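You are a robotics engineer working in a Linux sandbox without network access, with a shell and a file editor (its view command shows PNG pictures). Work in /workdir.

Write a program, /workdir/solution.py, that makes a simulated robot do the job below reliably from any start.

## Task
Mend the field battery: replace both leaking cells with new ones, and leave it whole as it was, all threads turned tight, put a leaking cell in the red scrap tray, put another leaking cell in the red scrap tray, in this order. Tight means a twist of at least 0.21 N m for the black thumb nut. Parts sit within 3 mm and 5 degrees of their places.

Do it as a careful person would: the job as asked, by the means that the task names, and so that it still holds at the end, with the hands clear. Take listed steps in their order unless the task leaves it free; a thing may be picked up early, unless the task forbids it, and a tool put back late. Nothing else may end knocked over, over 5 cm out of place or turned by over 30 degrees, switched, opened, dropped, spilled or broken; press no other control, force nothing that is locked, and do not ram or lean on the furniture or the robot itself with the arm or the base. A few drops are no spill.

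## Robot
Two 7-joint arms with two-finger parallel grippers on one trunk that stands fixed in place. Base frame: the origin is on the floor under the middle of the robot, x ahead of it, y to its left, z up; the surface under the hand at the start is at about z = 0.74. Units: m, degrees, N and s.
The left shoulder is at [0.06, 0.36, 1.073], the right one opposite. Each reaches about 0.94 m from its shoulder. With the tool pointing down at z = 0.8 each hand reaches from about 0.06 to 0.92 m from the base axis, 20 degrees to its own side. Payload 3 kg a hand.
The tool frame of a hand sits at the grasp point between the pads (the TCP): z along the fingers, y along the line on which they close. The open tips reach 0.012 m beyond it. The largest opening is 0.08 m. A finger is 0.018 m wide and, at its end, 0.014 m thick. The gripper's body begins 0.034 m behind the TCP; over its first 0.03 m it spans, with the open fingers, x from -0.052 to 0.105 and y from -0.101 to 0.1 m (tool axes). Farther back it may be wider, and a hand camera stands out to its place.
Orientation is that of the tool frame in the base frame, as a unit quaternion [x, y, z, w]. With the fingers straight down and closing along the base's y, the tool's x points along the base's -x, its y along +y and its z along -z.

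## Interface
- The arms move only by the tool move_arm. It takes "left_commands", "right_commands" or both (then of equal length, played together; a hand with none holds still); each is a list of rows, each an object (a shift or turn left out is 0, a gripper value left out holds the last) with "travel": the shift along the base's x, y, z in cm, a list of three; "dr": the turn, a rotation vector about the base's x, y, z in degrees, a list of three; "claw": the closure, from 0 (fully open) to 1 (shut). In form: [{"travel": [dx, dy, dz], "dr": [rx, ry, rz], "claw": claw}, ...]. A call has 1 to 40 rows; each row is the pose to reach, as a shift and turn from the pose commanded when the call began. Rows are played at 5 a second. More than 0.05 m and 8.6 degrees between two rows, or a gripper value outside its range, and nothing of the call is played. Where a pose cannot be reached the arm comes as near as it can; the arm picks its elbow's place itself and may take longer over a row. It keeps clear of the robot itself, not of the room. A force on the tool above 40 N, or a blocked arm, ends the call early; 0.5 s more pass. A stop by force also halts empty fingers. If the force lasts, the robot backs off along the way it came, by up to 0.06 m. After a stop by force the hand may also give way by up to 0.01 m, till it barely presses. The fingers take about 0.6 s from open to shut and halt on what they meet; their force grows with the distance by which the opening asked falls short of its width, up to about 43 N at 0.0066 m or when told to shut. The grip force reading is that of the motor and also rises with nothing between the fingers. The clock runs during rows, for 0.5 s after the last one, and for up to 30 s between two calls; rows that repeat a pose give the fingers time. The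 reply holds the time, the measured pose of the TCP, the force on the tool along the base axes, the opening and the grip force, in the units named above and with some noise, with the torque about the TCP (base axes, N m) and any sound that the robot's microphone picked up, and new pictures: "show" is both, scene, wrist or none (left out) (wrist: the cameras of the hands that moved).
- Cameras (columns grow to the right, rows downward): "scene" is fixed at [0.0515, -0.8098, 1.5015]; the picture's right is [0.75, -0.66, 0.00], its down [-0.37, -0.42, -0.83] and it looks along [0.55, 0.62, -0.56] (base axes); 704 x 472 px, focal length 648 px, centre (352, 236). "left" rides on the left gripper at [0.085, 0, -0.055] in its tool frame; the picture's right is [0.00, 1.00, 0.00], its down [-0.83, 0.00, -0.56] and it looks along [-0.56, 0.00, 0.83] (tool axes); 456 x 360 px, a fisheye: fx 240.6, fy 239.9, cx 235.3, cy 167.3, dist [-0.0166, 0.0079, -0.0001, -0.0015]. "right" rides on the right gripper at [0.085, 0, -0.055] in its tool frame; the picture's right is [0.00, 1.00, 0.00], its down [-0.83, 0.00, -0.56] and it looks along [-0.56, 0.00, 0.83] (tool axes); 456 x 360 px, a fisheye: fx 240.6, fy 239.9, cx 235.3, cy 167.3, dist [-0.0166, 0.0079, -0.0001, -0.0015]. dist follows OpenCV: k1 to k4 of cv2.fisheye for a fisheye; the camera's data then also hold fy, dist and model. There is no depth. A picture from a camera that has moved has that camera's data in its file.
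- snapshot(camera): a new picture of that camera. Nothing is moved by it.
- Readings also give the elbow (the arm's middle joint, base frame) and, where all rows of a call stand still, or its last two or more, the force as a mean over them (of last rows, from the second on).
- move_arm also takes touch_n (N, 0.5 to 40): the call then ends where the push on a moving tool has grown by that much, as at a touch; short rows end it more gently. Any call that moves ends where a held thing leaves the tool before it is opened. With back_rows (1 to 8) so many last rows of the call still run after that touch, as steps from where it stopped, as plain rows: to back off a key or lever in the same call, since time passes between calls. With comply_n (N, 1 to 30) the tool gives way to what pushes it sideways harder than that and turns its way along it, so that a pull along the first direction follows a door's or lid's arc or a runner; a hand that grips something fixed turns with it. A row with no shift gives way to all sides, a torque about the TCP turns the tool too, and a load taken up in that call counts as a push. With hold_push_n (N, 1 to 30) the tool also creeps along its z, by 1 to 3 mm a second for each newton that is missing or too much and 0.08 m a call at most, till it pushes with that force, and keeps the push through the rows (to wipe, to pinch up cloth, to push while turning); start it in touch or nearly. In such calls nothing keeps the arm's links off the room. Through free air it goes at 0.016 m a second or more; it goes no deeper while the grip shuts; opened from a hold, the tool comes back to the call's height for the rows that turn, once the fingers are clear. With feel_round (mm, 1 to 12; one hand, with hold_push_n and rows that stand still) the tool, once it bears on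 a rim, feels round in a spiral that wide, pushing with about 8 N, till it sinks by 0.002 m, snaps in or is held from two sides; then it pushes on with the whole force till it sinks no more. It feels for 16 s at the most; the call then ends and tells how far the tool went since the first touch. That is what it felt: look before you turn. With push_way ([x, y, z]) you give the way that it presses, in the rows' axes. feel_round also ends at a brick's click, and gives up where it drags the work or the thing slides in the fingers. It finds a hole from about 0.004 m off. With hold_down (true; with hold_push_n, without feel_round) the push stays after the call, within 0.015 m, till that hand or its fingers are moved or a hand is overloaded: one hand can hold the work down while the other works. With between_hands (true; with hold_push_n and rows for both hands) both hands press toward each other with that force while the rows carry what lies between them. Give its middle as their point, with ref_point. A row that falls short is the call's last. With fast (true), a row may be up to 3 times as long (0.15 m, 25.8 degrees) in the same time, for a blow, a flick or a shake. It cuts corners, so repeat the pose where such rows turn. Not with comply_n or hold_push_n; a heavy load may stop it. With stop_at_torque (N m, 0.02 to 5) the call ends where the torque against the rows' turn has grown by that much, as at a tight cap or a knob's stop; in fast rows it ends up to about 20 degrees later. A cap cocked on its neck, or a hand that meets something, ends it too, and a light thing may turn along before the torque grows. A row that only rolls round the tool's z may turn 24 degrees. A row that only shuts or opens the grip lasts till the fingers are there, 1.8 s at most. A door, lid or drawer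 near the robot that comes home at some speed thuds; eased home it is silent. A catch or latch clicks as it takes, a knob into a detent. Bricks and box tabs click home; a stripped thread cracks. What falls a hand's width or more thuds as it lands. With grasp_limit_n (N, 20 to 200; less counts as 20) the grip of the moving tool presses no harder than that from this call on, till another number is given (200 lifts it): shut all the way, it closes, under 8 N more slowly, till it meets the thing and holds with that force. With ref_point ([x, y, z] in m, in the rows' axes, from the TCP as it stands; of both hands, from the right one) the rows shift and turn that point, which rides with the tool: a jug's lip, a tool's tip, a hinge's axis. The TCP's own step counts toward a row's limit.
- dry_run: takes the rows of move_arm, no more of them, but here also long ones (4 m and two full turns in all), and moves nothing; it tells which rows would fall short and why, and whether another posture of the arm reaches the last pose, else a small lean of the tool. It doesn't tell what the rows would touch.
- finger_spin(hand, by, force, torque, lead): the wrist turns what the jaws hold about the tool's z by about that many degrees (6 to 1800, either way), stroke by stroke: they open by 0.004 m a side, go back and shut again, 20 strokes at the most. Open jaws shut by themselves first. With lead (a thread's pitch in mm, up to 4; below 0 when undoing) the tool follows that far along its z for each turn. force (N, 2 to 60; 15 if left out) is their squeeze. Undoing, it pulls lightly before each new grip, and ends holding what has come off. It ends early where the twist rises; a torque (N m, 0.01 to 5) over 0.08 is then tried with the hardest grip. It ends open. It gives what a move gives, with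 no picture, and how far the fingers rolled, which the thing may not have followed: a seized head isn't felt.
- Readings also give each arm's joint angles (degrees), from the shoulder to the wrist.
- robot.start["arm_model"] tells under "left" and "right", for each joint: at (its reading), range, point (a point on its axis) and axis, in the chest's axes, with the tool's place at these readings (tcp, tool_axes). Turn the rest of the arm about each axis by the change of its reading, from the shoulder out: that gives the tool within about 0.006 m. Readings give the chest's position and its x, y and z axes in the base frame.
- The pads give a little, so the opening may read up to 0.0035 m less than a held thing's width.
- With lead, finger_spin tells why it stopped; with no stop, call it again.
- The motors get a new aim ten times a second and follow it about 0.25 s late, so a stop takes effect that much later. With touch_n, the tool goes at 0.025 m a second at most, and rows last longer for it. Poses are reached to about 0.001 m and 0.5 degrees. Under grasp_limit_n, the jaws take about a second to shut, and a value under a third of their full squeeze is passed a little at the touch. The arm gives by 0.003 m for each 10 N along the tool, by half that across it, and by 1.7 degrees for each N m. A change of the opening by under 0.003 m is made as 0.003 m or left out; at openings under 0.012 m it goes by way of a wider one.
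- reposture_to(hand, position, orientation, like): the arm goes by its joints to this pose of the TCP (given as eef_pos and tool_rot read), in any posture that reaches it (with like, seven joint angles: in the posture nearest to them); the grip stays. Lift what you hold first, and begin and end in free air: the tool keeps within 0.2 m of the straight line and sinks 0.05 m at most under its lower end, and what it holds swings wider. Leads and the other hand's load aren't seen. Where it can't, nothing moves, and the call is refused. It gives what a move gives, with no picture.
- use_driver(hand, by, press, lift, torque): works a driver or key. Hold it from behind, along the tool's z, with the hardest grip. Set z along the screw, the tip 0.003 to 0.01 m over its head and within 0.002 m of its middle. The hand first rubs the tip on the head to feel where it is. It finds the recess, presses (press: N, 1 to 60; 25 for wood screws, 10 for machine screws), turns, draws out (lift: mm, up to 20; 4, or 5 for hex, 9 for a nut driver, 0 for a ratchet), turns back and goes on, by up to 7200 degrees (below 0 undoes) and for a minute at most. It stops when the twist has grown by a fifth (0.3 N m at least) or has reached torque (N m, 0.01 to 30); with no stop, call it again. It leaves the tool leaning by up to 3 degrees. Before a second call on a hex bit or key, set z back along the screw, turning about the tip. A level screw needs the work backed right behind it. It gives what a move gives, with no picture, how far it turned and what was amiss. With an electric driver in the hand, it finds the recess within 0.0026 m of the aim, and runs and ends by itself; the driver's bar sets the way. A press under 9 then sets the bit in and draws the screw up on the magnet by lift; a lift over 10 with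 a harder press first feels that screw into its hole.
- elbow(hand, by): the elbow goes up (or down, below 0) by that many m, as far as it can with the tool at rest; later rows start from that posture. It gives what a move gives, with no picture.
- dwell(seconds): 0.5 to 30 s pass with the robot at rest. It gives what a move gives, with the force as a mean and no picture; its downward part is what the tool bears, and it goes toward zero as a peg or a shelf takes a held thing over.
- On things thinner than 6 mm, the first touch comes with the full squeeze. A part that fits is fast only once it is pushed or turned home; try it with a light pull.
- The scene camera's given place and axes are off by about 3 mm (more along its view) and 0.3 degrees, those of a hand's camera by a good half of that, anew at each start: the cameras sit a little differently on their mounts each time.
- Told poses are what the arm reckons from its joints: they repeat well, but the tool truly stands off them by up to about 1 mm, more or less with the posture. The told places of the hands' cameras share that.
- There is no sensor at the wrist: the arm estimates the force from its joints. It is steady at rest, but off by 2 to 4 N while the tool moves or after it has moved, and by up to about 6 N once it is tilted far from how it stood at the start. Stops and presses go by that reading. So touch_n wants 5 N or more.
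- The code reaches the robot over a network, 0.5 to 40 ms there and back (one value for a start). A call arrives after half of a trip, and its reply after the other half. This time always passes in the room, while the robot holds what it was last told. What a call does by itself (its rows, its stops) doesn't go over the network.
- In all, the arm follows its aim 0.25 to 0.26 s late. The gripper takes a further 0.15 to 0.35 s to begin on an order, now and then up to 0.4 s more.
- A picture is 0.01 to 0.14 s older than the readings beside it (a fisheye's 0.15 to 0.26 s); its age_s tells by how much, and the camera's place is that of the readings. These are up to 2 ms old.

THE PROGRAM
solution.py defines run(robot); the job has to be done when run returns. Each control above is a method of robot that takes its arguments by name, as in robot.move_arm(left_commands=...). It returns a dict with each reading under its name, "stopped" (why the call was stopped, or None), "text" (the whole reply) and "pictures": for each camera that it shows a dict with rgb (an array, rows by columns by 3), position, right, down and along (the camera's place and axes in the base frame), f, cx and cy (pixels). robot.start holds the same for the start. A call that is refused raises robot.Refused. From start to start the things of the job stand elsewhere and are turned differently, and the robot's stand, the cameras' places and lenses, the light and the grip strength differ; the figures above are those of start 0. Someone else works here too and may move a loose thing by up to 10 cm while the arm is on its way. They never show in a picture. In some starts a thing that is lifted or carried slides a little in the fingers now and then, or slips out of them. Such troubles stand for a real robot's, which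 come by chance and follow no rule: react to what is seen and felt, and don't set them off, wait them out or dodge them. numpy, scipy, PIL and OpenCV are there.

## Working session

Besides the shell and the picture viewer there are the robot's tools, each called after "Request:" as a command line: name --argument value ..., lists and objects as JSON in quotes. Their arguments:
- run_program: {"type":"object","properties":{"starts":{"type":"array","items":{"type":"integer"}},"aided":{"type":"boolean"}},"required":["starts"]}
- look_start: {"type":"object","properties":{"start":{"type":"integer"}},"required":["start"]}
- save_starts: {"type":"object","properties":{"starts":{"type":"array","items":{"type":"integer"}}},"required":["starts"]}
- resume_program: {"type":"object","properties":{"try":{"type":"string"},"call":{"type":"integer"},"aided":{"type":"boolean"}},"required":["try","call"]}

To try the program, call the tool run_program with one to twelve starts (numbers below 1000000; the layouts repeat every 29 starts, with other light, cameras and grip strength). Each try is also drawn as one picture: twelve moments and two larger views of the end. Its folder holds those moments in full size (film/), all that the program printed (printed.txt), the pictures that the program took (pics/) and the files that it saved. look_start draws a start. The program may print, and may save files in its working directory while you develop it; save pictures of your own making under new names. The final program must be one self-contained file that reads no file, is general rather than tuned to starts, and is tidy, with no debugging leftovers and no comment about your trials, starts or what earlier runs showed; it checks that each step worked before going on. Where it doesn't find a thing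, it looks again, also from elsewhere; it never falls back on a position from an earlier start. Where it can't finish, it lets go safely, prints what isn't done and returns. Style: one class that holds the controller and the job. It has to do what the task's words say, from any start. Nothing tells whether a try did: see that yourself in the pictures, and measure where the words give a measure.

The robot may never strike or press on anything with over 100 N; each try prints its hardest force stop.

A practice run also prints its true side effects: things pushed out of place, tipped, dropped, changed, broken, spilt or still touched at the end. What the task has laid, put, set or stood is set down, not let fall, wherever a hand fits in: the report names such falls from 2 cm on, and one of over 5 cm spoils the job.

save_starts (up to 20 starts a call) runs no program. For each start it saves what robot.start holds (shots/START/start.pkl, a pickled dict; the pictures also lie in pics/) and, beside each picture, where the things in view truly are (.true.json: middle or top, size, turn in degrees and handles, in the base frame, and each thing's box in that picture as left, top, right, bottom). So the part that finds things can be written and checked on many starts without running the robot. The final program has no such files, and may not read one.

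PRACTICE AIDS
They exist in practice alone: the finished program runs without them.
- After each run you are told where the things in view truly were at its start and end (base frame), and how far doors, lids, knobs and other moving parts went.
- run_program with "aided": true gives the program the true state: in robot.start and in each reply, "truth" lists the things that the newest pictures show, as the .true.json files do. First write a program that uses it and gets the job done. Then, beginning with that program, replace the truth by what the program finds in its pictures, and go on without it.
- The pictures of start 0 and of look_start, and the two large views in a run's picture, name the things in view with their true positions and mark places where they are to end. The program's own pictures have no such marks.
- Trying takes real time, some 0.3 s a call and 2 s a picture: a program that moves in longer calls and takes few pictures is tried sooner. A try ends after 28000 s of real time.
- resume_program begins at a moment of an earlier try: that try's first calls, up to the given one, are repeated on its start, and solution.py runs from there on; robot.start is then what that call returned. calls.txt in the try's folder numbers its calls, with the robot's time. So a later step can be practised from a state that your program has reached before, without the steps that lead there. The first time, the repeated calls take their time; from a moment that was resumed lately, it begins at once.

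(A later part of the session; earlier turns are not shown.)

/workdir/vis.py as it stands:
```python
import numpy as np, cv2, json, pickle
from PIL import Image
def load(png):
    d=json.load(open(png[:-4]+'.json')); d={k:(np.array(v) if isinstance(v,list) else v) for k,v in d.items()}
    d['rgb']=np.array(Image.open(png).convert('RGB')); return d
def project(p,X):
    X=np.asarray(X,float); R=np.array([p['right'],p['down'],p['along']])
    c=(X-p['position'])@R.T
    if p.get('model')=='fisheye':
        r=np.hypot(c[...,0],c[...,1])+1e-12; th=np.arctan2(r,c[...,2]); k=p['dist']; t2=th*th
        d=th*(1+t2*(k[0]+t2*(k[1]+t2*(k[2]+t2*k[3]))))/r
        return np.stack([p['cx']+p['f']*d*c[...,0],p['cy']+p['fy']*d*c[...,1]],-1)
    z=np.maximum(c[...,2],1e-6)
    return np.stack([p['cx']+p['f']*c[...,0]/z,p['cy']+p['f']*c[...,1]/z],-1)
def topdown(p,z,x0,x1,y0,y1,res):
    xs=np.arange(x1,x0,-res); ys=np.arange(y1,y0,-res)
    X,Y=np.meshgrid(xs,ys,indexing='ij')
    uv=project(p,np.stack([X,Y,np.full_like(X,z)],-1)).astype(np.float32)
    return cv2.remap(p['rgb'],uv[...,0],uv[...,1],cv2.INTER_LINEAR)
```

```bash
cd /workdir && cat src/c_motion.py
```

```text
    # ------------------------------------------------------------------ moving the hand at work

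    def pose(self):
        return (np.array(self.state[self.hand + "_eef_pos"]),
                Rotation.from_quat(self.state[self.hand + "_tool_rot"]).as_matrix())

    def angles(self):
        """The tool's yaw, pitch and roll from straight down; the wrist joint tells the yaw's full turns."""
        angles = Rotation.from_matrix(self.pose()[1] @ TOOL_DOWN).as_euler("ZYX", degrees=True)
        wrist = SIDES[self.hand] * (self.state[self.hand + "_joint angles"][6] - 20)
        angles[0] += 360 * round((wrist - angles[0]) / 360)
        return angles

    @staticmethod
    def tool(angles):
        return Rotation.from_euler("ZYX", angles, degrees=True).as_matrix() @ TOOL_DOWN

    def width(self):
        return self.state[self.hand + "_grip_width"]

    def receive(self, reply):
        """Takes in a reply, and notices if the held thing has gone."""
        self.state = reply
        if self.held:
            thing, (tcp, tool) = self.held, self.pose()
            thing.pos, thing.rot = tcp + tool @ self.grip[0], tool @ self.grip[1]
            if self.width() < PARTS[thing.kind].width - .008 or "held thing" in (reply["stopped"] or ""):
                self.held = None
                raise RuntimeError(f"the {thing.kind} slipped out of the fingers")

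    def play(self, rows, **options):
        try:
            self.receive(self.robot.move_arm(**{self.hand + "_commands": rows}, **options))
        except self.robot.Refused as refusal:
            raise RuntimeError(f"a move was refused: {refusal}") from None
        return self.state["stopped"]

    def move(self, shift=(0, 0, 0), angles=None, touch=None):
        """Shifts the tool and turns it to the angles. With touch (N), tells whether it met something."""
        start, tool = self.angles(), self.pose()[1]
        swing = np.zeros(3) if angles is None else angles - start
        count = int(max(np.linalg.norm(shift) / (.005 if touch else .04), np.linalg.norm(swing) / 8)) + 1
        count = min(count, 40)
        rows = [{"travel": (np.multiply(shift, 100 * k / count)).tolist(),
                 "dr": Rotation.from_matrix(self.tool(start + swing * k / count) @ tool.T)
                               .as_rotvec(degrees=True).tolist()} for k in range(1, count + 1)]
        if touch:
            return bool(self.play(rows, touch_n=touch))
        if self.play((rows + rows[-1:])[:40]):
            raise RuntimeError(f"the {self.hand} arm was stopped: {self.state['stopped']}")
        return False

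    def go(self, pos, angles=None, touch=None):
        return self.move(pos - self.pose()[0], angles, touch)

    def twist(self, degrees, rise=0.0, **options):
        """Rolls the downward tool about its own axis, anticlockwise seen from above."""
        count = int(abs(degrees) / 22) + 1
        rows = [{"travel": [0, 0, 100 * rise * k / count], "dr": [0, 0, degrees * k / count]}
                for k in range(1, count + 1)]
        if self.play(rows, **options):
            raise RuntimeError(f"the {self.hand} wrist was stopped: {self.state['stopped']}")

    def open_to(self, opening):
        self.held = None
        self.play([{"claw": float(np.clip(1 - opening / .08, 0, 1))}])

    def shut(self, force=FULL_GRIP):
        self.play([{"claw": 1.0}], grasp_limit_n=force)

    def passing_height(self):
        """The TCP's height at which the hand and what it holds pass over everything."""
        below = self.pose()[0][2] - self.surface(self.held, .01)[0][:, 2].min() if self.held else 0
        return SAFE_HEIGHT + max(below, .012)

    def rise(self):
        lack = self.passing_height() - self.pose()[0][2]
        if lack > .002:
            self.move(lack * UP)

    def travel(self, pos, angles):
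        """Goes over everything to above a place, no lower than it is."""
        self.rise()
        self.go(np.array([pos[0], pos[1], max(pos[2], self.passing_height())]), np.array(angles, float))

    def retire(self):
        self.travel((.38, SIDES[self.hand] * .48, 1.02), (0, 0, 0))

    def use(self, hand):
        if self.hand not in (None, hand):
            self.retire()
        self.hand = hand

    def look(self):
        picture = self.robot.snapshot(camera=self.hand)["pictures"][self.hand]
        return self.make_view(picture, self.hand, *self.pose(), self.width())

    # ------------------------------------------------------------------ choosing hands, grasps and places

    @staticmethod
    def stretch(hand, pos):
        return np.linalg.norm(pos[..., :2] - SHOULDER * (1, SIDES[hand]), axis=-1)

    def nearest_hand(self, *places):
        return min(SIDES, key=lambda hand: max(self.stretch(hand, place) for place in places))

    @staticmethod
    def heading(thing):
        return np.degrees(np.arctan2(thing.rot[1, 0], thing.rot[0, 0]))

    def yaws(self, heading=0.0, period=15):
        """The yaws that the wrist can take, a whole number of periods from a heading."""
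        yaws = heading % period + np.arange(-360, 360, period)
        return yaws[np.abs(yaws + 70 * SIDES[self.hand]) <= STROKE / 2]

    def across_battery(self):
        """The yaw at which the fingers close across the battery, the camera on the hand's own side."""
        return min(self.yaws(self.heading(self.battery[0]), 180), key=lambda yaw: abs(yaw + 70 * SIDES[self.hand]))

    def bench_top(self):
        """The bench as mapped, with the gaps filled that things standing on it leave."""
        return ndimage.binary_closing(np.pad(self.bare, 20), iterations=14)[20:-20, 20:-20]

    def obstacles(self, but):
        """Points on the known things, and on a slope over what else keeps the bench from being seen."""
        depth = ndimage.distance_transform_edt(~self.bare) * GRID_STEP
        enclosed, behind = self.bench_top(), GRID[..., 0] > self.battery[0].pos[0] + .1
        height = np.minimum(1.4 * depth, np.where(enclosed, .033, .3))
        unknown = (GRID + height[..., None] * UP)[(depth > .015) & (depth < .2) & (enclosed | behind)]
        return np.concatenate([unknown] + [self.surface(thing, .006)[0] for thing in self.things if thing is not but])

    def clearance(self, obstacles, tcp, angles, opening):
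        """The least gap between the obstacles and the hand on its way down to a pose."""
        points = (obstacles[np.linalg.norm(obstacles[:, :2] - tcp[:2], axis=1) < .2] - tcp) @ self.tool(angles)
        points[:, 1] = np.abs(points[:, 1])
        half = opening / 2
        boxes = np.array([[(-.054, -1, -1), (.054, .102, -.035)],
                          [(0, -1, -1), (.106, .045, -.037)],
                          [(-.013, half + .004, -1), (.013, half + .042, -.008)],
                          [(-.01, half, -1), (.01, half + .016, .012)]])
        gaps = np.maximum(boxes[:, None, 0] - points, points - boxes[:, None, 1]).max(-1)
        return gaps.min(initial=1.0)

    def best_grasp(self, thing, yaws, obstacles):
        """The roomiest way to hold an upright thing where it is, as (clearance, tcp, angles, opening)."""
        part, now, choices = PARTS[thing.kind], self.angles()[0], []
        for yaw in yaws:
            for higher, spare in ((0, .024), (0, .012), (.004, .024)):
                tcp, angles = thing.pos + (part.grasp + higher) * UP, np.array([yaw, 0, 0])
                gap = self.clearance(obstacles, tcp, angles, part.width + spare)
                awkward = 3e-5 * abs(yaw - now) + 4e-5 * abs(yaw + 60 * SIDES[self.hand]) + .004 * (spare < .02)
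                merit = min(gap, .025) - awkward - higher * (1 if gap < .004 else 2)
                choices.append((merit, (gap, tcp, angles, part.width + spare)))
        return max(choices, key=lambda choice: choice[0])[1]

    def grasp_yaws(self, thing):
        if thing in self.battery and thing.kind != "nut":
            return [self.across_battery()]
        return self.yaws(self.heading(thing), 180) if thing.kind in ("link", "bar") else self.yaws()

    def parking_spot(self, thing, goal):
        """The nearest bare place for the held thing that leaves room to take every loose thing again."""
        room = ndimage.distance_transform_edt(self.bare) * GRID_STEP
        inland = ndimage.distance_transform_edt(self.bench_top()) * GRID_STEP
        obstacles, holder = self.obstacles(thing), self.battery[0]
        others = cKDTree(np.concatenate([self.surface(t, .01)[0][:, :2] for t in self.things if t is not thing]))
        outline = np.c_[self.outline(thing.solids[0], .02)[0], np.zeros(len(self.outline(thing.solids[0], .02)[0]))]
        outline = (outline @ thing.rot.T)[:, :2]
        low = [t for t in self.things if t.kind in ("nut", "link", "bar") and t not in self.battery + [thing]]
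        spots = GRID[::2, ::2][self.bare[::2, ::2]] + RESTS[thing.kind][0][1] * UP
        spots = spots[np.maximum(self.stretch(self.hand, spots), self.stretch(self.nearest_hand(goal), spots)) < .72]
        way = np.linalg.norm(spots - thing.pos, axis=1) + np.linalg.norm(spots - goal, axis=1)
        spots = spots[np.argsort(way + .3 * (spots[:, 0] > holder.pos[0] - .08))]
        tall = "cell" in thing.kind
        for ease in (1, .75, .5):
            for spot in spots:
                rim = spot[:2] + outline
                cells = tuple(np.rint((rim - GRID[0, 0, :2]) / GRID_STEP).astype(int).clip(0, np.array(room.shape) - 1).T)
                if (room[cells].min() < .03 * ease or inland[cells].min() < .09 * ease
                        or others.query(rim)[0].min() < (.07 if tall else .045) * ease
                        or tall and any(np.linalg.norm((t.pos - spot)[:2]) < .12 + .03 * ease for t in low)):
                    continue
                there = self.thing(thing.kind, spot, thing.rot)
                yaws = [self.angles()[0]] if thing.kind in ("link", "bar") else self.yaws(period=45)
                gap, _, angles, _ = self.best_grasp(there, yaws, obstacles)
                if gap > .02 * ease:
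                    return spot, angles
        raise RuntimeError(f"there is no room to put the {thing.kind} down")
```

```bash
cd /workdir && cat src/d_job.py
```

```text
    # ------------------------------------------------------------------ keeping the model true

    def survey(self, outlooks):
        """Pictures of the whole bench, from both hands if they are free."""
        views = []
        for hand in [self.hand] if self.held else sorted(SIDES, key=lambda hand: hand != self.hand):
            self.use(hand)
            if not self.held:
                self.open_to(.08)
            for x, y, z, pitch in outlooks:
                self.travel((x, SIDES[hand] * y, z), (0, pitch, 0))
                views.append(self.look())
        self.map_bench(views)
        return views

    def find(self, groups, views):
        """Finds each group in the views, or else in further ones from other places."""
        looked_further = False
        for group in groups:
            while not self.search(views, group, self.bench_top()):
                if looked_further:
                    raise RuntimeError(f"the {group[0].kind} is nowhere to be seen")
                views, looked_further = views + self.survey(MORE_OUTLOOKS), True
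            self.things += [thing for thing in group if thing not in self.things]
        return views

    def confirm(self, views, group):
        """Fits a group where it should be; if it has gone from there, looks for it in the same views."""
        was = group[0].pos, group[0].rot
        if self.proof(views, group, self.slack(group[0], .004, 3)) > SURE_PROOF:
            return
        self.put(group, *was)
        near = np.linalg.norm(GRID[..., :2] - was[0][:2], axis=-1) < .16
        if not self.search(views[-1:], group, self.bench_top() & near):
            raise RuntimeError(f"the {group[0].kind} is not where it was")

    def check_battery(self, view, *parts):
        """Fits the battery as a whole, then the given parts, which have some play, one by one."""
        self.confirm([view], self.battery)
        for part in parts:
            if self.proof([view], [part], self.slack(part, .001, .7)) < LEAST_PROOF:
                raise RuntimeError(f"the {part.kind} is not in its place")

    def check_grip(self, view):
        """Measures how the held thing sits in the fingers, for it may have slid or swung."""
        thing, (tcp, tool) = self.held, self.pose()
        pos, rot, fits = thing.pos, thing.rot, []
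        for slid in (0, .004, .008, .012):
            self.put([thing], pos - slid * UP, rot)
            proof = self.proof([view], [thing], np.array([.0007, .0003, .003, .2, 2, .2]), tool)
            fits.append((proof - 5 * slid, thing.pos, thing.rot))
        proof, thing.pos, thing.rot = max(fits, key=lambda fit: fit[0])
        self.grip = (thing.pos - tcp) @ tool, tool.T @ thing.rot
        return proof

    def recover(self, thing):
        """After a trouble: gets clear and finds out where everything is now."""
        if not self.held:
            self.open_to(max(self.width(), PARTS[thing.kind].width + .016))
        self.rise()
        if not self.held:
            self.bare[:] = False
        views = self.survey(OUTLOOKS)
        loose = [[t] for t in self.things if t not in self.battery and t is not self.held]
        lost = []
        for group in [self.battery] + loose:
            was = group[0].pos, group[0].rot
            if group[0].pos[2] > BENCH + .05 or self.proof(views, group, self.slack(group[0], .003, 3)) < LEAST_PROOF:
                self.put(group, *was)
                lost.append(group)
        self.things = [t for t in self.things if not any(t in group for group in lost)]
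        self.find(lost, views)

    # ------------------------------------------------------------------ taking and putting

    def take(self, thing):
        """Grips a thing, after a look from above and another from close by."""
        seated, views = thing in self.battery, []
        for _ in range(4):
            was = thing.pos
            _, tcp, angles, opening = self.best_grasp(thing, self.grasp_yaws(thing), self.obstacles(thing))
            self.travel(tcp + .06 * UP, angles)
            self.open_to(opening)
            views = [self.look()]
            self.check_battery(views[0], thing) if seated else self.confirm(views, [thing])
            if np.linalg.norm(thing.pos - was) < .012:
                break
        else:
            raise RuntimeError(f"the {thing.kind} keeps moving")
        offset = tcp - was
        for above in (.028, 0):
            if thing.kind in ("link", "bar"):
                angles[0] += (self.heading(thing) - angles[0] + 90) % 180 - 90
            goal = thing.pos + offset + above * UP
            if above:
                self.move((*(goal - self.pose()[0])[:2], 0), angles)
            if self.go(goal, angles, touch=8) and self.pose()[0][2] > goal[2] + .004:
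                raise RuntimeError(f"something is in the way to the {thing.kind}")
            if above:
                was = thing.pos
                views.append(self.look())
                self.check_battery(views[1], thing) if seated else self.confirm(views, [thing])
                if np.linalg.norm(thing.pos - was) > .008:
                    raise RuntimeError(f"the {thing.kind} has been moved")
        if thing.kind == "nut" and seated:
            self.unscrew(thing)
        self.shut()
        self.hold(thing)

    def hold(self, thing):
        """Checks that the shut fingers hold the thing, notes how, and lifts it."""
        if abs(self.width() - PARTS[thing.kind].width) > .004:
            raise RuntimeError(f"the fingers missed the {thing.kind}")
        tcp, tool = self.pose()
        thing.pos = thing.pos - tool[:, 1] * ((thing.pos - tcp) @ tool[:, 1])
        if thing.kind in ("link", "bar"):
            thing.rot = self.yawed((self.angles()[0] - self.heading(thing) + 90) % 180 - 90) @ thing.rot
        self.proof([self.look()], [thing], np.array([.001, .0003, .0005, 0, .3, 0]), tool)
        self.held, self.grip = thing, ((thing.pos - tcp) @ tool, tool.T @ thing.rot)
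        if thing in self.battery:
            self.battery.remove(thing)
        if self.move((PARTS[thing.kind].sink + .004) * UP, touch=25):
            raise RuntimeError(f"the {thing.kind} does not come free")
        self.rise()

    def carrying_pose(self, pos, yaw):
        """The tool's place and angles that hold the held thing level at a place, at about this yaw."""
        axis = self.grip[1][:, 2] * -np.sign(self.grip[1][2, 2])
        angles = np.array([yaw, np.degrees(np.arctan2(axis[0], -axis[2])), 0])
        return pos - self.tool(angles) @ self.grip[0], angles

    def let_go(self):
        """Opens the fingers, draws the hand up and takes a picture of what it left."""
        self.open_to(PARTS[self.held.kind].width + .016)
        self.move(.03 * UP)
        return self.look()

    def set_down(self, pos, yaw):
        """Lowers the held thing till it stands at a place, and lets go."""
        thing = self.held
        self.travel(*self.carrying_pose(pos, yaw))
        self.check_grip(self.look())
        tcp, angles = self.carrying_pose(pos, yaw)
        touched = self.go(tcp + .02 * UP, angles, touch=8) or self.move(-.032 * UP, touch=6)
        if not touched or abs(thing.pos[2] - pos[2]) > .012:
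            raise RuntimeError(f"the {thing.kind} does not come to rest where it should")
        self.level(thing, pos[2])
        self.confirm([self.let_go()], [thing])

    def level(self, thing, height):
        """Notes that a thing now rests level at this height."""
        thing.pos = np.array([*thing.pos[:2], height])
        thing.rot = self.yawed(self.heading(thing)) @ (LEVEL if thing.rot[2, 2] > 0 else FLIPPED)

    def park(self, goal):
        spot, angles = self.parking_spot(self.held, goal)
        self.set_down(spot, angles[0])

    def seat_place(self, thing):
        """Where a part belongs; a link belongs midway over its two cells."""
        holder = self.battery[0]
        place = holder.pos + holder.rot @ (thing.seat, 0, PARTS[thing.kind].seat)
        cells = [t.pos for t in self.battery if "cell" in t.kind and abs(t.seat - thing.seat) < .03]
        if thing.kind == "link":
            place[:2] = np.mean(cells + [place], 0)[:2]
        return place

    def seat(self):
        """Puts the held part in its place on the battery."""
        thing = self.held
        part = PARTS[thing.kind]

        def aim(above):
            yaw = self.across_battery()
            if thing.kind in ("link", "bar"):
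                yaw -= (self.heading(thing) - self.angles()[0] + 90) % 180 - 90
            return self.carrying_pose(self.seat_place(thing) + above * UP, yaw)

        def check():
            view = self.look()
            self.check_grip(view)
            self.check_battery(view)

        def gap():
            return thing.pos[2] - self.seat_place(thing)[2]

        self.travel(*aim(0))
        check()
        self.travel(*aim(0))
        for attempt in range(4):
            if self.go(*aim(part.sink + .005), touch=8) and gap() > part.sink + .012:
                raise RuntimeError(f"something is in the way of the {thing.kind}")
            check()
            self.go(*aim(part.sink + .003))
            self.move(-(part.sink + .008) * UP, touch=6)
            if gap() > .0025 and attempt and thing.kind != "bar":
                self.play([{}] * 3, hold_push_n=8, feel_round=3)
            if gap() < .0025:
                break
            self.move((part.sink + .005 - gap()) * UP)
        else:
            raise RuntimeError(f"the {thing.kind} does not go into its place")
        self.level(thing, self.seat_place(thing)[2])
        self.battery.append(thing)
        self.check_battery(self.let_go(), thing)

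    def scrap(self, tray):
        """Stands the held cell in the tray, clear of its walls and of what is in it."""
        thing = self.held
        yaw = self.angles()[0]
        for _ in range(3):
            was = tray.pos
            self.travel(tray.pos + self.yawed(yaw) @ (.05, 0, .18), (yaw, 0, 0))
            self.confirm([self.look()], [tray])
            if np.linalg.norm(tray.pos - was) < .02:
                break
        inside = [t.pos for t in self.things if t.kind == "leaking cell" and t is not thing and self.in_tray(t, tray)]
        height = TRAY_FLOOR + RESTS[thing.kind][0][1] - RESTS["tray"][0][1]
        spots = [tray.pos + tray.rot @ (x, 0, height) for x in (-.027, .027)]
        spot = max(spots, key=lambda spot: min([np.linalg.norm(spot - pos) for pos in inside], default=1))
        there = self.thing(thing.kind, spot, thing.rot)
        self.set_down(spot, self.best_grasp(there, self.yaws(), self.obstacles(thing))[2][0])
        if not self.in_tray(thing, tray):
            raise RuntimeError("the leaking cell is not in the tray")

    @staticmethod
    def in_tray(thing, tray):
        return bool((np.abs((thing.pos - tray.pos) @ tray.rot) < (.052, .042, .03)).all())

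    def bring(self, thing, goal, deliver):
        """Takes a thing and delivers it, trying again after each trouble. goal tells where it is bound."""
        for _ in range(5):
            try:
                if not self.held:
                    self.use(self.nearest_hand(thing.pos, goal()))
                    self.take(thing)
                return deliver()
            except RuntimeError as trouble:
                print(f"Trouble: {trouble}.")
                self.recover(thing)
        raise RuntimeError(f"the {thing.kind} could not be put in place")

    def remove(self, part, goal):
        self.bring(part, goal, lambda: self.park(goal()))

    def install(self, part):
        self.bring(part, lambda: self.seat_place(part), self.seat)

    # ------------------------------------------------------------------ the thumb nuts

    def stroke(self, nut, way, force):
        """Turns a nut by one stroke of the wrist: way is 1 to undo it, -1 to do it up."""
        self.wind_back(nut, way)
        self.shut(force)
        if abs(self.width() - PARTS["nut"].width) > .004:
            raise RuntimeError("the fingers missed the nut")
        rise = max(way * STROKE / 360 * THREAD_PITCH, self.battery[0].pos[2] + NUT_HOME - nut.pos[2])
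        self.twist(way * STROKE, rise)
        nut.pos = nut.pos + rise * UP

    def wind_back(self, nut, way):
        """Brings the open fingers round the nut to where a stroke begins."""
        if self.width() < PARTS["nut"].width + .008:
            self.open_to(PARTS["nut"].width + .012)
        yaw = -70 * SIDES[self.hand] - way * STROKE / 2
        self.twist(yaw - self.angles()[0])
        self.go(nut.pos + PARTS["nut"].grasp * UP, np.array([yaw, 0, 0]))

    def unscrew(self, nut):
        """Spins a nut up its stud till it is off the thread and in the fingers."""
        top = self.seat_place(nut)[2]
        while nut.pos[2] < top - .0005:
            self.stroke(nut, 1, FULL_GRIP)
        self.wind_back(nut, 0)
        for _ in range(5):
            self.receive(self.robot.finger_spin(hand=self.hand, by=-720, force=25, lead=-1000 * THREAD_PITCH))
            if "come off" in (self.state["stopped"] or ""):
                nut.pos = self.pose()[0] - PARTS["nut"].grasp * UP
                return
        raise RuntimeError("the nut does not come off its stud")

    def twist_felt(self, force):
        """Turns a nut on in short steps and returns the twist that it bears at their end."""
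        self.shut(force)
        twists = []
        for _ in range(9):
            self.twist(-20)
            twists.append(self.state[self.hand + "_ft_torque"][2])
        return float(np.mean(twists[-6:]))

    def tighten(self, nut):
        """Runs a nut down its stud and tightens it."""
        home = self.battery[0].pos[2] + NUT_HOME
        self.go(nut.pos + PARTS["nut"].grasp * UP, touch=8)
        while nut.pos[2] > home + 1e-5:
            self.stroke(nut, -1, 20)
        for force in (35, 35, 35, FULL_GRIP, FULL_GRIP):
            self.wind_back(nut, -1)
            twist = self.twist_felt(force)
            if twist > TIGHT:
                break
        self.open_to(PARTS["nut"].width + .016)
        self.move(.03 * UP)
        if twist < TIGHT:
            raise RuntimeError(f"a nut bears only {twist:.2f} N m")
        print(f"A nut is tight at {twist:.2f} N m.")

    # ------------------------------------------------------------------ the job

    def model_battery(self):
        """The whole battery, not yet placed."""
        parts = [self.thing("holder", (0, 0, 0))]
        for kind, seats in (("new cell", POCKETS), ("link", LINKS), ("bar", (0,)), ("nut", STUDS)):
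            for seat in seats:
                parts.append(self.thing(kind, (seat, 0, NUT_HOME if kind == "nut" else PARTS[kind].seat)))
                parts[-1].seat = seat
        return parts

    def calibrate(self):
        """Measures where the hand's camera truly sits, from views of the battery with the wrist turned."""
        side, holder, views = SIDES[self.hand], self.battery[0], []
        outward = holder.rot[:, 0] * side * np.sign(holder.rot[1, 0])
        for out, height, turn in ((.03, .19, 0), (.11, .135, 0), (.1, .145, 90), (.08, .145, 180)):
            self.travel(holder.pos + out * outward + height * UP, (-side * turn, 0, 0))
            views.append(self.look())
        others = [thing for thing in self.things if thing not in self.battery]
        slack = self.slack(holder, .004, 2)
        if self.refine(views, self.battery, others, slack, mount=True, reaches=(10, 8, 6, 4, 3, 2.5, 2, 2)) < .6:
            raise RuntimeError("the battery is not where it was")

    def read_cells(self):
        """Tells from the front which cells leak, and by the rings round the pockets which way up each goes."""
        holder = self.battery[0]
        self.travel(holder.pos + (-.05, 0, .135), (0, 0, 0))
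        view = self.look()
        self.check_battery(view)
        angle = np.radians(np.arange(0, 360, 6))
        circle = np.c_[np.cos(angle), np.sin(angle), np.zeros(len(angle))]

        def warm(points):
            colours = self.colours_at(view, points[self.in_sight(view, points, self.things)])
            return np.sum(colours & WARM > 0) > np.sum(colours & BLUE > 0)

        for cell in self.parts("new cell"):
            foot = np.array([*cell.pos[:2], holder.pos[2]])
            cell.rot = LEVEL if warm(foot + .0205 * circle + .0325 * UP) else FLIPPED
            if warm(np.concatenate([foot + .0165 * circle + z * UP for z in (.037, .041, .045)])):
                cell.kind = "leaking cell"

    def parts(self, kind):
        return [thing for thing in self.battery if thing.kind == kind]

    def take_stock(self):
        """Finds the battery, the tray and the spare cells. Returns the tray and the spares."""
        for hand in SIDES:
            self.hand = hand
            self.retire()
        self.battery = self.model_battery()
        loose = [self.thing(kind, (0, 0, 0)) for kind in ("tray", "new cell", "new cell")]
        self.find([self.battery] + [[thing] for thing in loose], self.survey(OUTLOOKS))
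        self.read_cells()
        for hand in sorted(SIDES, key=lambda hand: hand != self.hand):
            self.use(hand)
            self.calibrate()
        return loose[0], loose[1:]

    def mend(self, spares):
        """Opens the battery, swaps the leaking cells and closes it again. Returns the leaking cells."""
        leaking = self.parts("leaking cell")
        if len(leaking) != len(spares):
            raise RuntimeError(f"{len(leaking)} cells seem to leak, not {len(spares)}")
        nuts = sorted(self.parts("nut"), key=lambda nut: self.nearest_hand(nut.pos) != self.hand)
        covers = self.parts("bar") + [link for link in self.parts("link")
                                      if any(abs(cell.seat - link.seat) < .03 for cell in leaking)]
        plus_up = [cell.rot[2, 2] > 0 for cell in leaking]
        for part in nuts + covers:
            self.remove(part, lambda: self.seat_place(part))
        for cell in leaking:
            self.remove(cell, lambda: self.tray.pos)
        for cell, up in zip(leaking, plus_up):
            spare = max(spares, key=lambda spare: spare.rot[2, 2] * (1 if up else -1))
            spares.remove(spare)
            spare.seat = cell.seat
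            self.install(spare)
        for part in covers[::-1]:
            self.install(part)
        for nut in sorted(nuts, key=lambda nut: self.nearest_hand(self.seat_place(nut)) != self.hand):
            self.bring(nut, lambda: self.seat_place(nut), lambda: (self.seat(), self.tighten(nut)))
        return leaking

    def run(self):
        to_do = ["mend the battery", "put a leaking cell in the tray", "put another leaking cell in the tray"]
        try:
            self.tray, spares = self.take_stock()
            leaking = self.mend(spares)
            to_do.pop(0)
            for cell in leaking:
                self.bring(cell, lambda: self.tray.pos, lambda: self.scrap(self.tray))
                to_do.pop(0)
        except RuntimeError as trouble:
            print(f"Giving up: {trouble}.")
        self.retire()
        print("Not done: " + "; ".join(to_do) + "." if to_do else "The battery is mended and both cells are in the tray.")


def run(robot):
    BatteryMender(robot).run()
```

```bash
cd /workdir && cat src/z_dev.py && cat ov.py && cat dev.py
```

```text
# ---- development logging (not part of the final program) ----
import pickle, copy, traceback, time


class Dev(BatteryMender):
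    NAMES = {"new cell": "blue dry cell", "leaking cell": "leaking cell", "nut": "black thumb nut", "link": "yellow cell link",
             "bar": "clamp bar", "tray": "red scrap tray", "holder": "clamp bar"}

    def __init__(self, robot):
        super().__init__(robot)
        self.log = open("log.txt", "w"); self.n = 0; self.truth = None; self.depth = 0; self.shots = []; self.quiet = 0
        dev = self

        class Spy:
            Refused = robot.Refused
            start = robot.start

            def __getattr__(s, name):
                def call(**kw):
                    r = getattr(robot, name)(**kw)
                    dev.n += 1
                    if name == "snapshot":
                        dev.truth = r.get("truth")
                    elif name != "dry_run":
                        extra = [x for x in r["text"].split("\n") if not x.startswith(("t:", "left_", "right_", "chest", "left joints", "right joints"))]
                        h = dev.hand
                        opt = {k: v for k, v in kw.items() if not k.endswith("commands") and k != "hand"}
                        rows = kw.get(h + "_commands", [{}])
                        ang = np.round(Rotation.from_matrix(Rotation.from_quat(r[h + "_tool_rot"]).as_matrix() @ TOOL_DOWN).as_euler("ZYX", degrees=True), 1).tolist()
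                        dev.say(f"  {name[:4]} {h[0]} t{r['t']} {len(rows)}r {np.round(rows[-1].get('travel', []), 2).tolist()} {rows[-1].get('claw', '')} {opt or ''} -> {r[h + '_eef_pos']} {ang} F{r[h + '_wrist_force']} T{r[h + '_ft_torque'][2]} w{r[h + '_grip_width']} j7 {r[h + '_joint angles'][6]} {extra or ''}")
                    return r
                return call
        self.robot = Spy()

    def say(self, text):
        self.log.write(f"{self.n} {text}\n"); self.log.flush()

    def err(self, t):
        T = [x for x in self.truth or [] if x["name"] == self.NAMES[t.kind] and "centre" in x]
        if not T or t.kind == "holder": return ""
        c = t.pos + t.rot[:, 2] * (.0115 if t.kind == "link" else 0)
        x = min(T, key=lambda x: np.linalg.norm(x["centre"] - c))
        return f"err {np.round((c - x['centre']) * 1000, 1).tolist()} tilt {x['tilt']}"

    def look(self):
        v = super().look()
        self.shots.append(dict(n=self.n, hand=self.hand, pose=self.pose(), width=self.width(), things=copy.deepcopy(self.things), truth=self.truth,
                               battery=[self.things.index(t) for t in self.battery if t in self.things], held=self.things.index(self.held) if self.held in self.things else None,
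                               mount=copy.deepcopy(self.mount), hue=dict(self.bench_hue), position=v.told["position"], t=self.state["t"]))
        self.say(f"  look #{len(self.shots) - 1}")
        return v

    def proof(self, views, group, slack, axes=LEVEL):
        was = group[0].pos
        p = super().proof(views, group, slack, axes)
        if not self.quiet:
            t = group[0]
            self.say(f"  fit {t.kind} {p:.2f} at {np.round(t.pos, 4).tolist()} h{self.heading(t):.1f} moved {np.round((t.pos - was) * 1000, 1).tolist()} {self.err(t)}")
        return p

    def search(self, views, group, within):
        self.quiet += 1; t0 = time.process_time()
        ok = super().search(views, group, within)
        self.quiet -= 1; t = group[0]
        self.say(f"search {t.kind} {ok} {np.round(t.pos, 4).tolist()} up {t.rot[2, 2]:.1f} {self.err(t)} {time.process_time() - t0:.1f}s")
        return ok

    def check_grip(self, view):
        self.quiet += 1
        p = super().check_grip(view)
        self.quiet -= 1
        self.say(f"  grip {self.held.kind} {p:.2f} {np.round(self.grip[0] * 1000, 1).tolist()} pitch {self.carrying_pose(UP, 0)[1][1]:.1f} {self.err(self.held)}")
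        return p

    def run(self):
        try:
            super().run()
        except Exception:
            self.say(traceback.format_exc()); raise
        finally:
            pickle.dump([{**s, "things": [vars(t) for t in s["things"]]} for s in self.shots], open("shots.pkl", "wb"))
            np.save("bare.npy", self.bare)
            print("t", self.state["t"], "cpu", round(time.process_time()))


def _traced(name):
    def method(self, *a, **k):
        self.say(f"{name} {' '.join(getattr(x, 'kind', '') for x in a)} {self.held.kind if self.held else ''} [{self.hand}] t{self.state['t']}")
        try:
            return getattr(BatteryMender, name)(self, *a, **k)
        except RuntimeError as e:
            self.say(f"!! {name}: {e}"); raise
    return method


for _name in ("take", "park", "seat", "scrap", "tighten", "unscrew", "recover", "calibrate", "read_cells", "stand_up", "topple", "turn_over"):
    if hasattr(BatteryMender, _name): setattr(Dev, _name, _traced(_name))


def run(robot):
    Dev(robot).run()
# python3 ov.py RUN out.png cols zoom shot... : overlays of the model as it stood when the NEXT picture was taken (or 'p' suffix: prior)
from dev import *
import sys,types
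def shots(run):
    S=pickle.load(open(run+'/shots.pkl','rb')); F=sorted(glob.glob(run+'/pics/*.png'),key=lambda f:int(f.split('/')[-1].split('_')[0])); F=F[len(F)-len(S):]
    for s,f in zip(S,F): s['file']=f
    return S
def restore(m,S,k):
    sh=S[k]; s=bare(m); s.mount=sh['mount']; s.bench_hue=dict(sh['hue']); s.hand=sh['hand']
    s.things=[types.SimpleNamespace(**{**t,'identity':object(),'solids':m.SOLIDS[t['kind']]}) for t in sh['things']]; s.battery=[s.things[i] for i in sh['battery']]
    s.held=None if sh['held'] is None else s.things[sh['held']]
    s.pose=lambda:sh['pose']; s.width=lambda:sh['width']
    return s,getview(s,sh)
def getview(s,sh): return s.make_view(load(sh['file']),sh['hand'],*sh['pose'],sh['width'])
if __name__=='__main__':
    m=module(); run=sys.argv[1]; S=shots(run); ims=[]; z=float(sys.argv[4])
    for a in sys.argv[5:]:
        k=int(a.rstrip('cr')); s,v=restore(m,S,k)
        im=cv2.resize(paint(v),None,fx=2,fy=2) if a.endswith('c') else overlay(s,v,[] if a.endswith('r') else [[t] for t in s.things if np.linalg.norm(t.pos-v.eye)<.45])
        im=cv2.resize(im,None,fx=z/2,fy=z/2,interpolation=cv2.INTER_AREA); cv2.putText(im,a,(5,20),0,.6,(255,255,0),2); ims.append(im)
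    sheet(ims,sys.argv[2],int(sys.argv[3]))
import numpy as np, cv2, json, pickle, glob, re
from PIL import Image
from scipy.spatial.transform import Rotation as Rot
from vis import load
def module(parts=None):
    import types
    m=types.ModuleType('m'); src=''.join(open(f).read() for f in (parts or sorted(glob.glob('src/[a-y]*.py'))))
    exec(compile(src,'solution_dev','exec'),m.__dict__); return m
def bare(m):
    s=m.BatteryMender.__new__(m.BatteryMender); s.mount={h:np.zeros(6) for h in('left','right')}; s.things=[]; s.held=None; s.bench_hue={}; G=m.GRID; s.bare=(abs(G[...,0]-.55)<.2)&(abs(G[...,1])<.55); return s
def probe(run):
    J=json.load(open(run+'/log.json')); F=sorted(glob.glob(run+'/pics/*.png'))[3:]
    return [(t,c,load(f),tr,l) for (t,c,tr,l),f in zip(J,F)]
def pk(run):
    return [(t,c,r['pictures'][c],r.get('truth'),l) for t,c,r,l in pickle.load(open(run+'/log.pkl','rb'))]
def view(s,e):
    t,c,p,tr,l=e
    return s.make_view(p,c,np.array(l[c+'_eef_pos']),Rot.from_quat(l[c+'_tool_rot']).as_matrix(),l[c+'_grip_width'])
def overlay(s,v,groups,others=(),z=2,box=None):
    im=cv2.resize(v.told['rgb'],None,fx=z,fy=z,interpolation=cv2.INTER_CUBIC)
    im=(255*(im/255.)**.75).astype(np.uint8)
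    for g in groups:
        o=[t for h in groups if h is not g for t in h]+list(others)
        P,px,n=s.traces(v,g,o)
        if not len(P): continue
        gap,w=s.nearest_edges(v,px,n,2)
        for p,a,b in zip(px,gap,w):
            cv2.circle(im,tuple(np.round(((p+.5)*z-.5)*16).astype(int)),14,(0,255,0) if abs(a)<1.3 and b>.3 else (255,0,255),-1,cv2.LINE_AA,4)
    if box is not None: im=im[box[1]*z:box[3]*z,box[0]*z:box[2]*z]
    return im
def sheet(ims,out,cols):
    h=max(i.shape[0] for i in ims);w=max(i.shape[1] for i in ims)
    W=np.zeros((h*((len(ims)+cols-1)//cols),w*cols,3),np.uint8)
    for k,i in enumerate(ims): W[h*(k//cols):h*(k//cols)+i.shape[0],w*(k%cols):w*(k%cols)+i.shape[1]]=i
    Image.fromarray(W).save(out)
def battery(s,m,c,yaw=90,parts='hclbn'):
    R=s.yawed(yaw); c=np.array([c[0],c[1],.74]); T=[s.thing('holder',c,R)]
    at=lambda u,z:c+R@[u,0,z]
    for i,u in enumerate(m.POCKETS): T.append(s.thing('new cell',at(u,.0383),R@(m.FLIPPED if i%2==0 else np.eye(3))))
    for u in(-.092,0,.092): T.append(s.thing('link',at(u,.0675),R))
    T.append(s.thing('bar',at(0,.08),R))
    for u in(-.16,.16): T.append(s.thing('nut',at(u,.0935),R))
    return T

def paint(v):
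    im=np.zeros(v.colours.shape+(3,),np.uint8)
    for bit,c in((1,(150,200,255)),(2,(0,0,255)),(4,(170,170,170)),(8,(70,70,70)),(16,(200,100,0)),(32,(255,240,0)),(64,(255,0,0))): im[v.colours&bit>0]=c
    return im
```

View /workdir/start0/pics/000_scene.png

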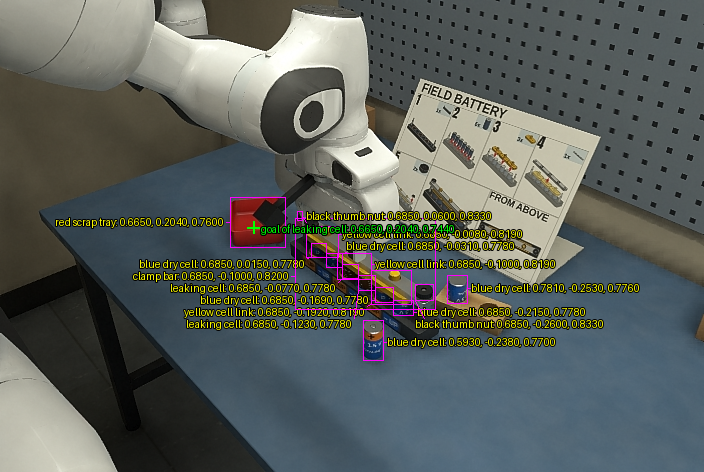

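```bash
cd /workdir && ls runs | tail -20; ls runs/017_start5; grep -v "^[0-9]*   \(move\|look\)" runs/017_start5/log.txt | cut -c1-150 | tail -90
```

```text
010_start2
011_start2
012_start2
013_start2
014_start2
015_start0
015_start1
015_start3
015_start4
016_start10
016_start11
016_start12
016_start5
016_start6
016_start7
016_start8
016_start9
017_start2
017_start5
017_start7
bare.npy
calls.txt
film
film.png
log.txt
pics
printed.txt
shots.pkl
solution.py
392 seat  bar [right] t616.9
394   grip bar 0.78 [-0.9, -0.6, 7.3] pitch 0.1 err [0.7, 0.5, 0.3] tilt 0
394   fit holder 0.00 at [0.6851, -0.0496, 0.74] h90.1 moved [0.0, 0.0, 0.0] 
394 search holder False [0.6851, -0.0496, 0.74] up 1.0  0.0s
394 !! seat: the holder is not where it was
394 recover bar bar [right] t618.6
398   fit holder 0.59 at [0.6839, -0.0509, 0.74] h89.9 moved [-1.2, -1.3, 0.0] 
398   fit leaking cell 0.00 at [0.5896, 0.4023, 0.7705] h0.0 moved [0.0, 0.0, 0.0] err [-2.4, 0.3, 0.5] tilt 180
398   fit leaking cell 0.00 at [0.4771, 0.3838, 0.7705] h-0.6 moved [0.0, 0.0, 0.0] err [-3.9, -1.2, 0.5] tilt 0
398   fit nut 0.00 at [0.5746, -0.2088, 0.7475] h-140.1 moved [0.0, 0.0, 0.0] err [-0.4, -0.8, -0.5] tilt 0
398   fit nut 0.68 at [0.5758, 0.0318, 0.7475] h-10.6 moved [-0.2, 0.2, 0.0] err [-0.2, -0.2, -0.5] tilt 0
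398   fit tray 0.79 at [0.5544, 0.2411, 0.76] h98.4 moved [1.4, 3.1, 0.0] 
398 search leaking cell True [0.9541, 0.1012, 0.7565] up 0.0 err [362.1, -300.8, -13.5] tilt 180 0.7s
398 search leaking cell True [1.0363, -0.6582, 0.7565] up -0.0 err [444.3, -1060.2, -13.5] tilt 180 0.6s
398 search nut True [0.4898, -0.7685, 0.7475] up 1.0 err [-85.2, -560.5, -0.5] tilt 0 0.6s
398 seat  bar [right] t623.8
400   grip bar 0.79 [-0.7, -0.5, 7.4] pitch 0.2 err [0.5, 0.7, 0.5] tilt 0
400   fit holder 0.00 at [0.6839, -0.0509, 0.74] h89.9 moved [0.0, 0.0, 0.0] 
400 search holder False [0.6839, -0.0509, 0.74] up 1.0  0.0s
400 !! seat: the holder is not where it was
400 recover bar bar [right] t629.4
404   fit holder 0.62 at [0.6862, -0.0516, 0.74] h90.0 moved [2.3, -0.7, 0.0] 
404   fit nut 0.73 at [0.577, 0.031, 0.7475] h-10.6 moved [1.3, -0.9, 0.0] err [1.0, -1.0, -0.5] tilt 0
404   fit tray 0.77 at [0.5548, 0.2403, 0.76] h98.1 moved [0.4, -0.8, 0.0] 
404   fit leaking cell 0.41 at [0.9548, 0.1006, 0.7565] h128.9 moved [0.7, -0.6, 0.0] err [362.8, -301.4, -13.5] tilt 180
404   fit leaking cell 0.17 at [1.0365, -0.6583, 0.7565] h20.0 moved [0.1, -0.1, 0.0] err [444.5, -1060.3, -13.5] tilt 180
404   fit nut 0.48 at [0.4883, -0.7683, 0.7475] h-0.0 moved [-1.5, 0.2, 0.0] err [-86.7, -560.3, -0.5] tilt 0
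404 search leaking cell True [1.0447, -0.664, 0.7565] up 0.0 err [452.7, -1066.0, -13.5] tilt 180 0.8s
404 seat  bar [right] t634.5
406   grip bar 0.81 [-0.9, -0.6, 12.2] pitch -0.0 err [0.0, 0.5, 0.7] tilt 1
406   fit holder 0.00 at [0.6862, -0.0516, 0.74] h90.0 moved [0.0, 0.0, 0.0] 
406 search holder False [0.6862, -0.0516, 0.74] up 1.0  0.0s
406 !! seat: the holder is not where it was
406 recover bar bar [right] t639.0
411   fit holder 0.63 at [0.6841, -0.0505, 0.74] h89.9 moved [-2.1, 1.1, 0.0] 
411   fit nut 0.68 at [0.576, 0.0319, 0.7475] h-10.6 moved [-1.0, 0.9, 0.0] err [0.0, -0.1, -0.5] tilt 0
411   fit tray 0.78 at [0.5547, 0.2419, 0.76] h98.0 moved [-0.1, 1.6, 0.0] 
411   fit leaking cell 0.44 at [0.9538, 0.1015, 0.7565] h128.6 moved [-0.9, 0.9, 0.0] err [361.8, -300.5, -13.5] tilt 180
411   fit nut 0.45 at [0.4888, -0.7677, 0.7475] h-0.0 moved [0.5, 0.6, 0.0] err [-86.2, -559.7, -0.5] tilt 0
411   fit leaking cell 0.48 at [1.0441, -0.6645, 0.7565] h20.2 moved [-0.6, -0.6, 0.0] err [452.1, -1066.5, -13.5] tilt 180
411 seat  bar [right] t645.1
413   grip bar 0.78 [-0.7, -0.5, 12.1] pitch -0.0 err [0.4, 1.3, 0.9] tilt 0
413   fit holder 0.00 at [0.6841, -0.0505, 0.74] h89.9 moved [0.0, 0.0, 0.0] 
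413 search holder False [0.6841, -0.0505, 0.74] up 1.0  0.0s
413 !! seat: the holder is not where it was
413 recover bar bar [right] t648.8
417   fit holder 0.64 at [0.6844, -0.051, 0.74] h89.9 moved [0.3, -0.4, 0.0] 
417   fit nut 0.70 at [0.5758, 0.0316, 0.7475] h-10.6 moved [-0.3, -0.3, 0.0] err [-0.2, -0.4, -0.5] tilt 0
417   fit tray 0.81 at [0.5539, 0.2417, 0.76] h97.9 moved [-0.8, -0.2, 0.0] 
417   fit leaking cell 0.38 at [0.9539, 0.1013, 0.7565] h128.7 moved [0.1, -0.1, 0.0] err [361.9, -300.7, -13.5] tilt 180
417   fit nut 0.50 at [0.4892, -0.7675, 0.7475] h-0.0 moved [0.3, 0.3, 0.0] err [-85.8, -559.5, -0.5] tilt 0
417   fit leaking cell 0.48 at [1.0438, -0.6648, 0.7565] h19.7 moved [-0.2, -0.3, 0.0] err [451.8, -1066.8, -13.5] tilt 180
417 seat  bar [right] t653.9
419   grip bar 0.82 [-0.9, -0.3, 14.4] pitch 0.0 err [0.2, 0.5, 0.6] tilt 0
419   fit holder 0.00 at [0.6844, -0.051, 0.74] h89.9 moved [0.0, 0.0, 0.0] 
419 search holder False [0.6844, -0.051, 0.74] up 1.0  0.0s
419 !! seat: the holder is not where it was
419 recover bar bar [right] t657.6
423   fit holder 0.62 at [0.6842, -0.0511, 0.74] h89.9 moved [-0.2, -0.1, 0.0] 
423   fit nut 0.69 at [0.5757, 0.0317, 0.7475] h-10.6 moved [-0.1, 0.1, 0.0] err [-0.3, -0.3, -0.5] tilt 0
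423   fit tray 0.81 at [0.5542, 0.2418, 0.76] h98.0 moved [0.2, 0.2, 0.0] 
423   fit leaking cell 0.40 at [0.9539, 0.1014, 0.7565] h128.5 moved [-0.0, 0.1, 0.0] err [361.9, -300.6, -13.5] tilt 180
423   fit nut 0.48 at [0.4892, -0.7671, 0.7475] h-0.0 moved [0.1, 0.4, 0.0] err [-85.8, -559.1, -0.5] tilt 0
423   fit leaking cell 0.54 at [1.0435, -0.6651, 0.7565] h19.2 moved [-0.3, -0.3, 0.0] err [451.5, -1067.1, -13.5] tilt 180
424 Traceback (most recent call last):
  File "solution.py", line 1126, in run
    super().run()
    ~~~~~~~~~~~^^
  File "solution.py", line 1042, in run
    self.retire()
    ~~~~~~~~~~~^^
  File "solution.py", line 538, in retire
    self.travel((.38, SIDES[self.hand] * .48, 1.02), (0, 0, 0))
    ~~~~~~~~~~~^^^^^^^^^^^^^^^^^^^^^^^^^^^^^^^^^^^^^^^^^^^^^^^^
  File "solution.py", line 535, in travel
    self.go(np.array([pos[0], pos[1], max(pos[2], self.passing_height())]), np.array(angles, float))
    ~~~~~~~^^^^^^^^^^^^^^^^^^^^^^^^^^^^^^^^^^^^^^^^^^^^^^^^^^^^^^^^^^^^^^^^^^^^^^^^^^^^^^^^^^^^^^^^^
  File "solution.py", line 505, in go
    return self.move(pos - self.pose()[0], angles, touch)
           ~~~~~~~~~^^^^^^^^^^^^^^^^^^^^^^^^^^^^^^^^^^^^^
  File "solution.py", line 500, in move
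    if self.play((rows + rows[-1:])[:40]):
       ~~~~~~~~~^^^^^^^^^^^^^^^^^^^^^^^^^
  File "solution.py", line 484, in play
    self.receive(self.robot.move_arm(**{self.hand + "_commands": rows}, **options))
    ~~~~~~~~~~~~^^^^^^^^^^^^^^^^^^^^^^^^^^^^^^^^^^^^^^^^^^^^^^^^^^^^^^^^^^^^^^^^^^^
  File "solution.py", line 480, in receive
    raise RuntimeError(f"the {thing.kind} slipped out of the fingers")
RuntimeError: the bar slipped out of the fingers
```

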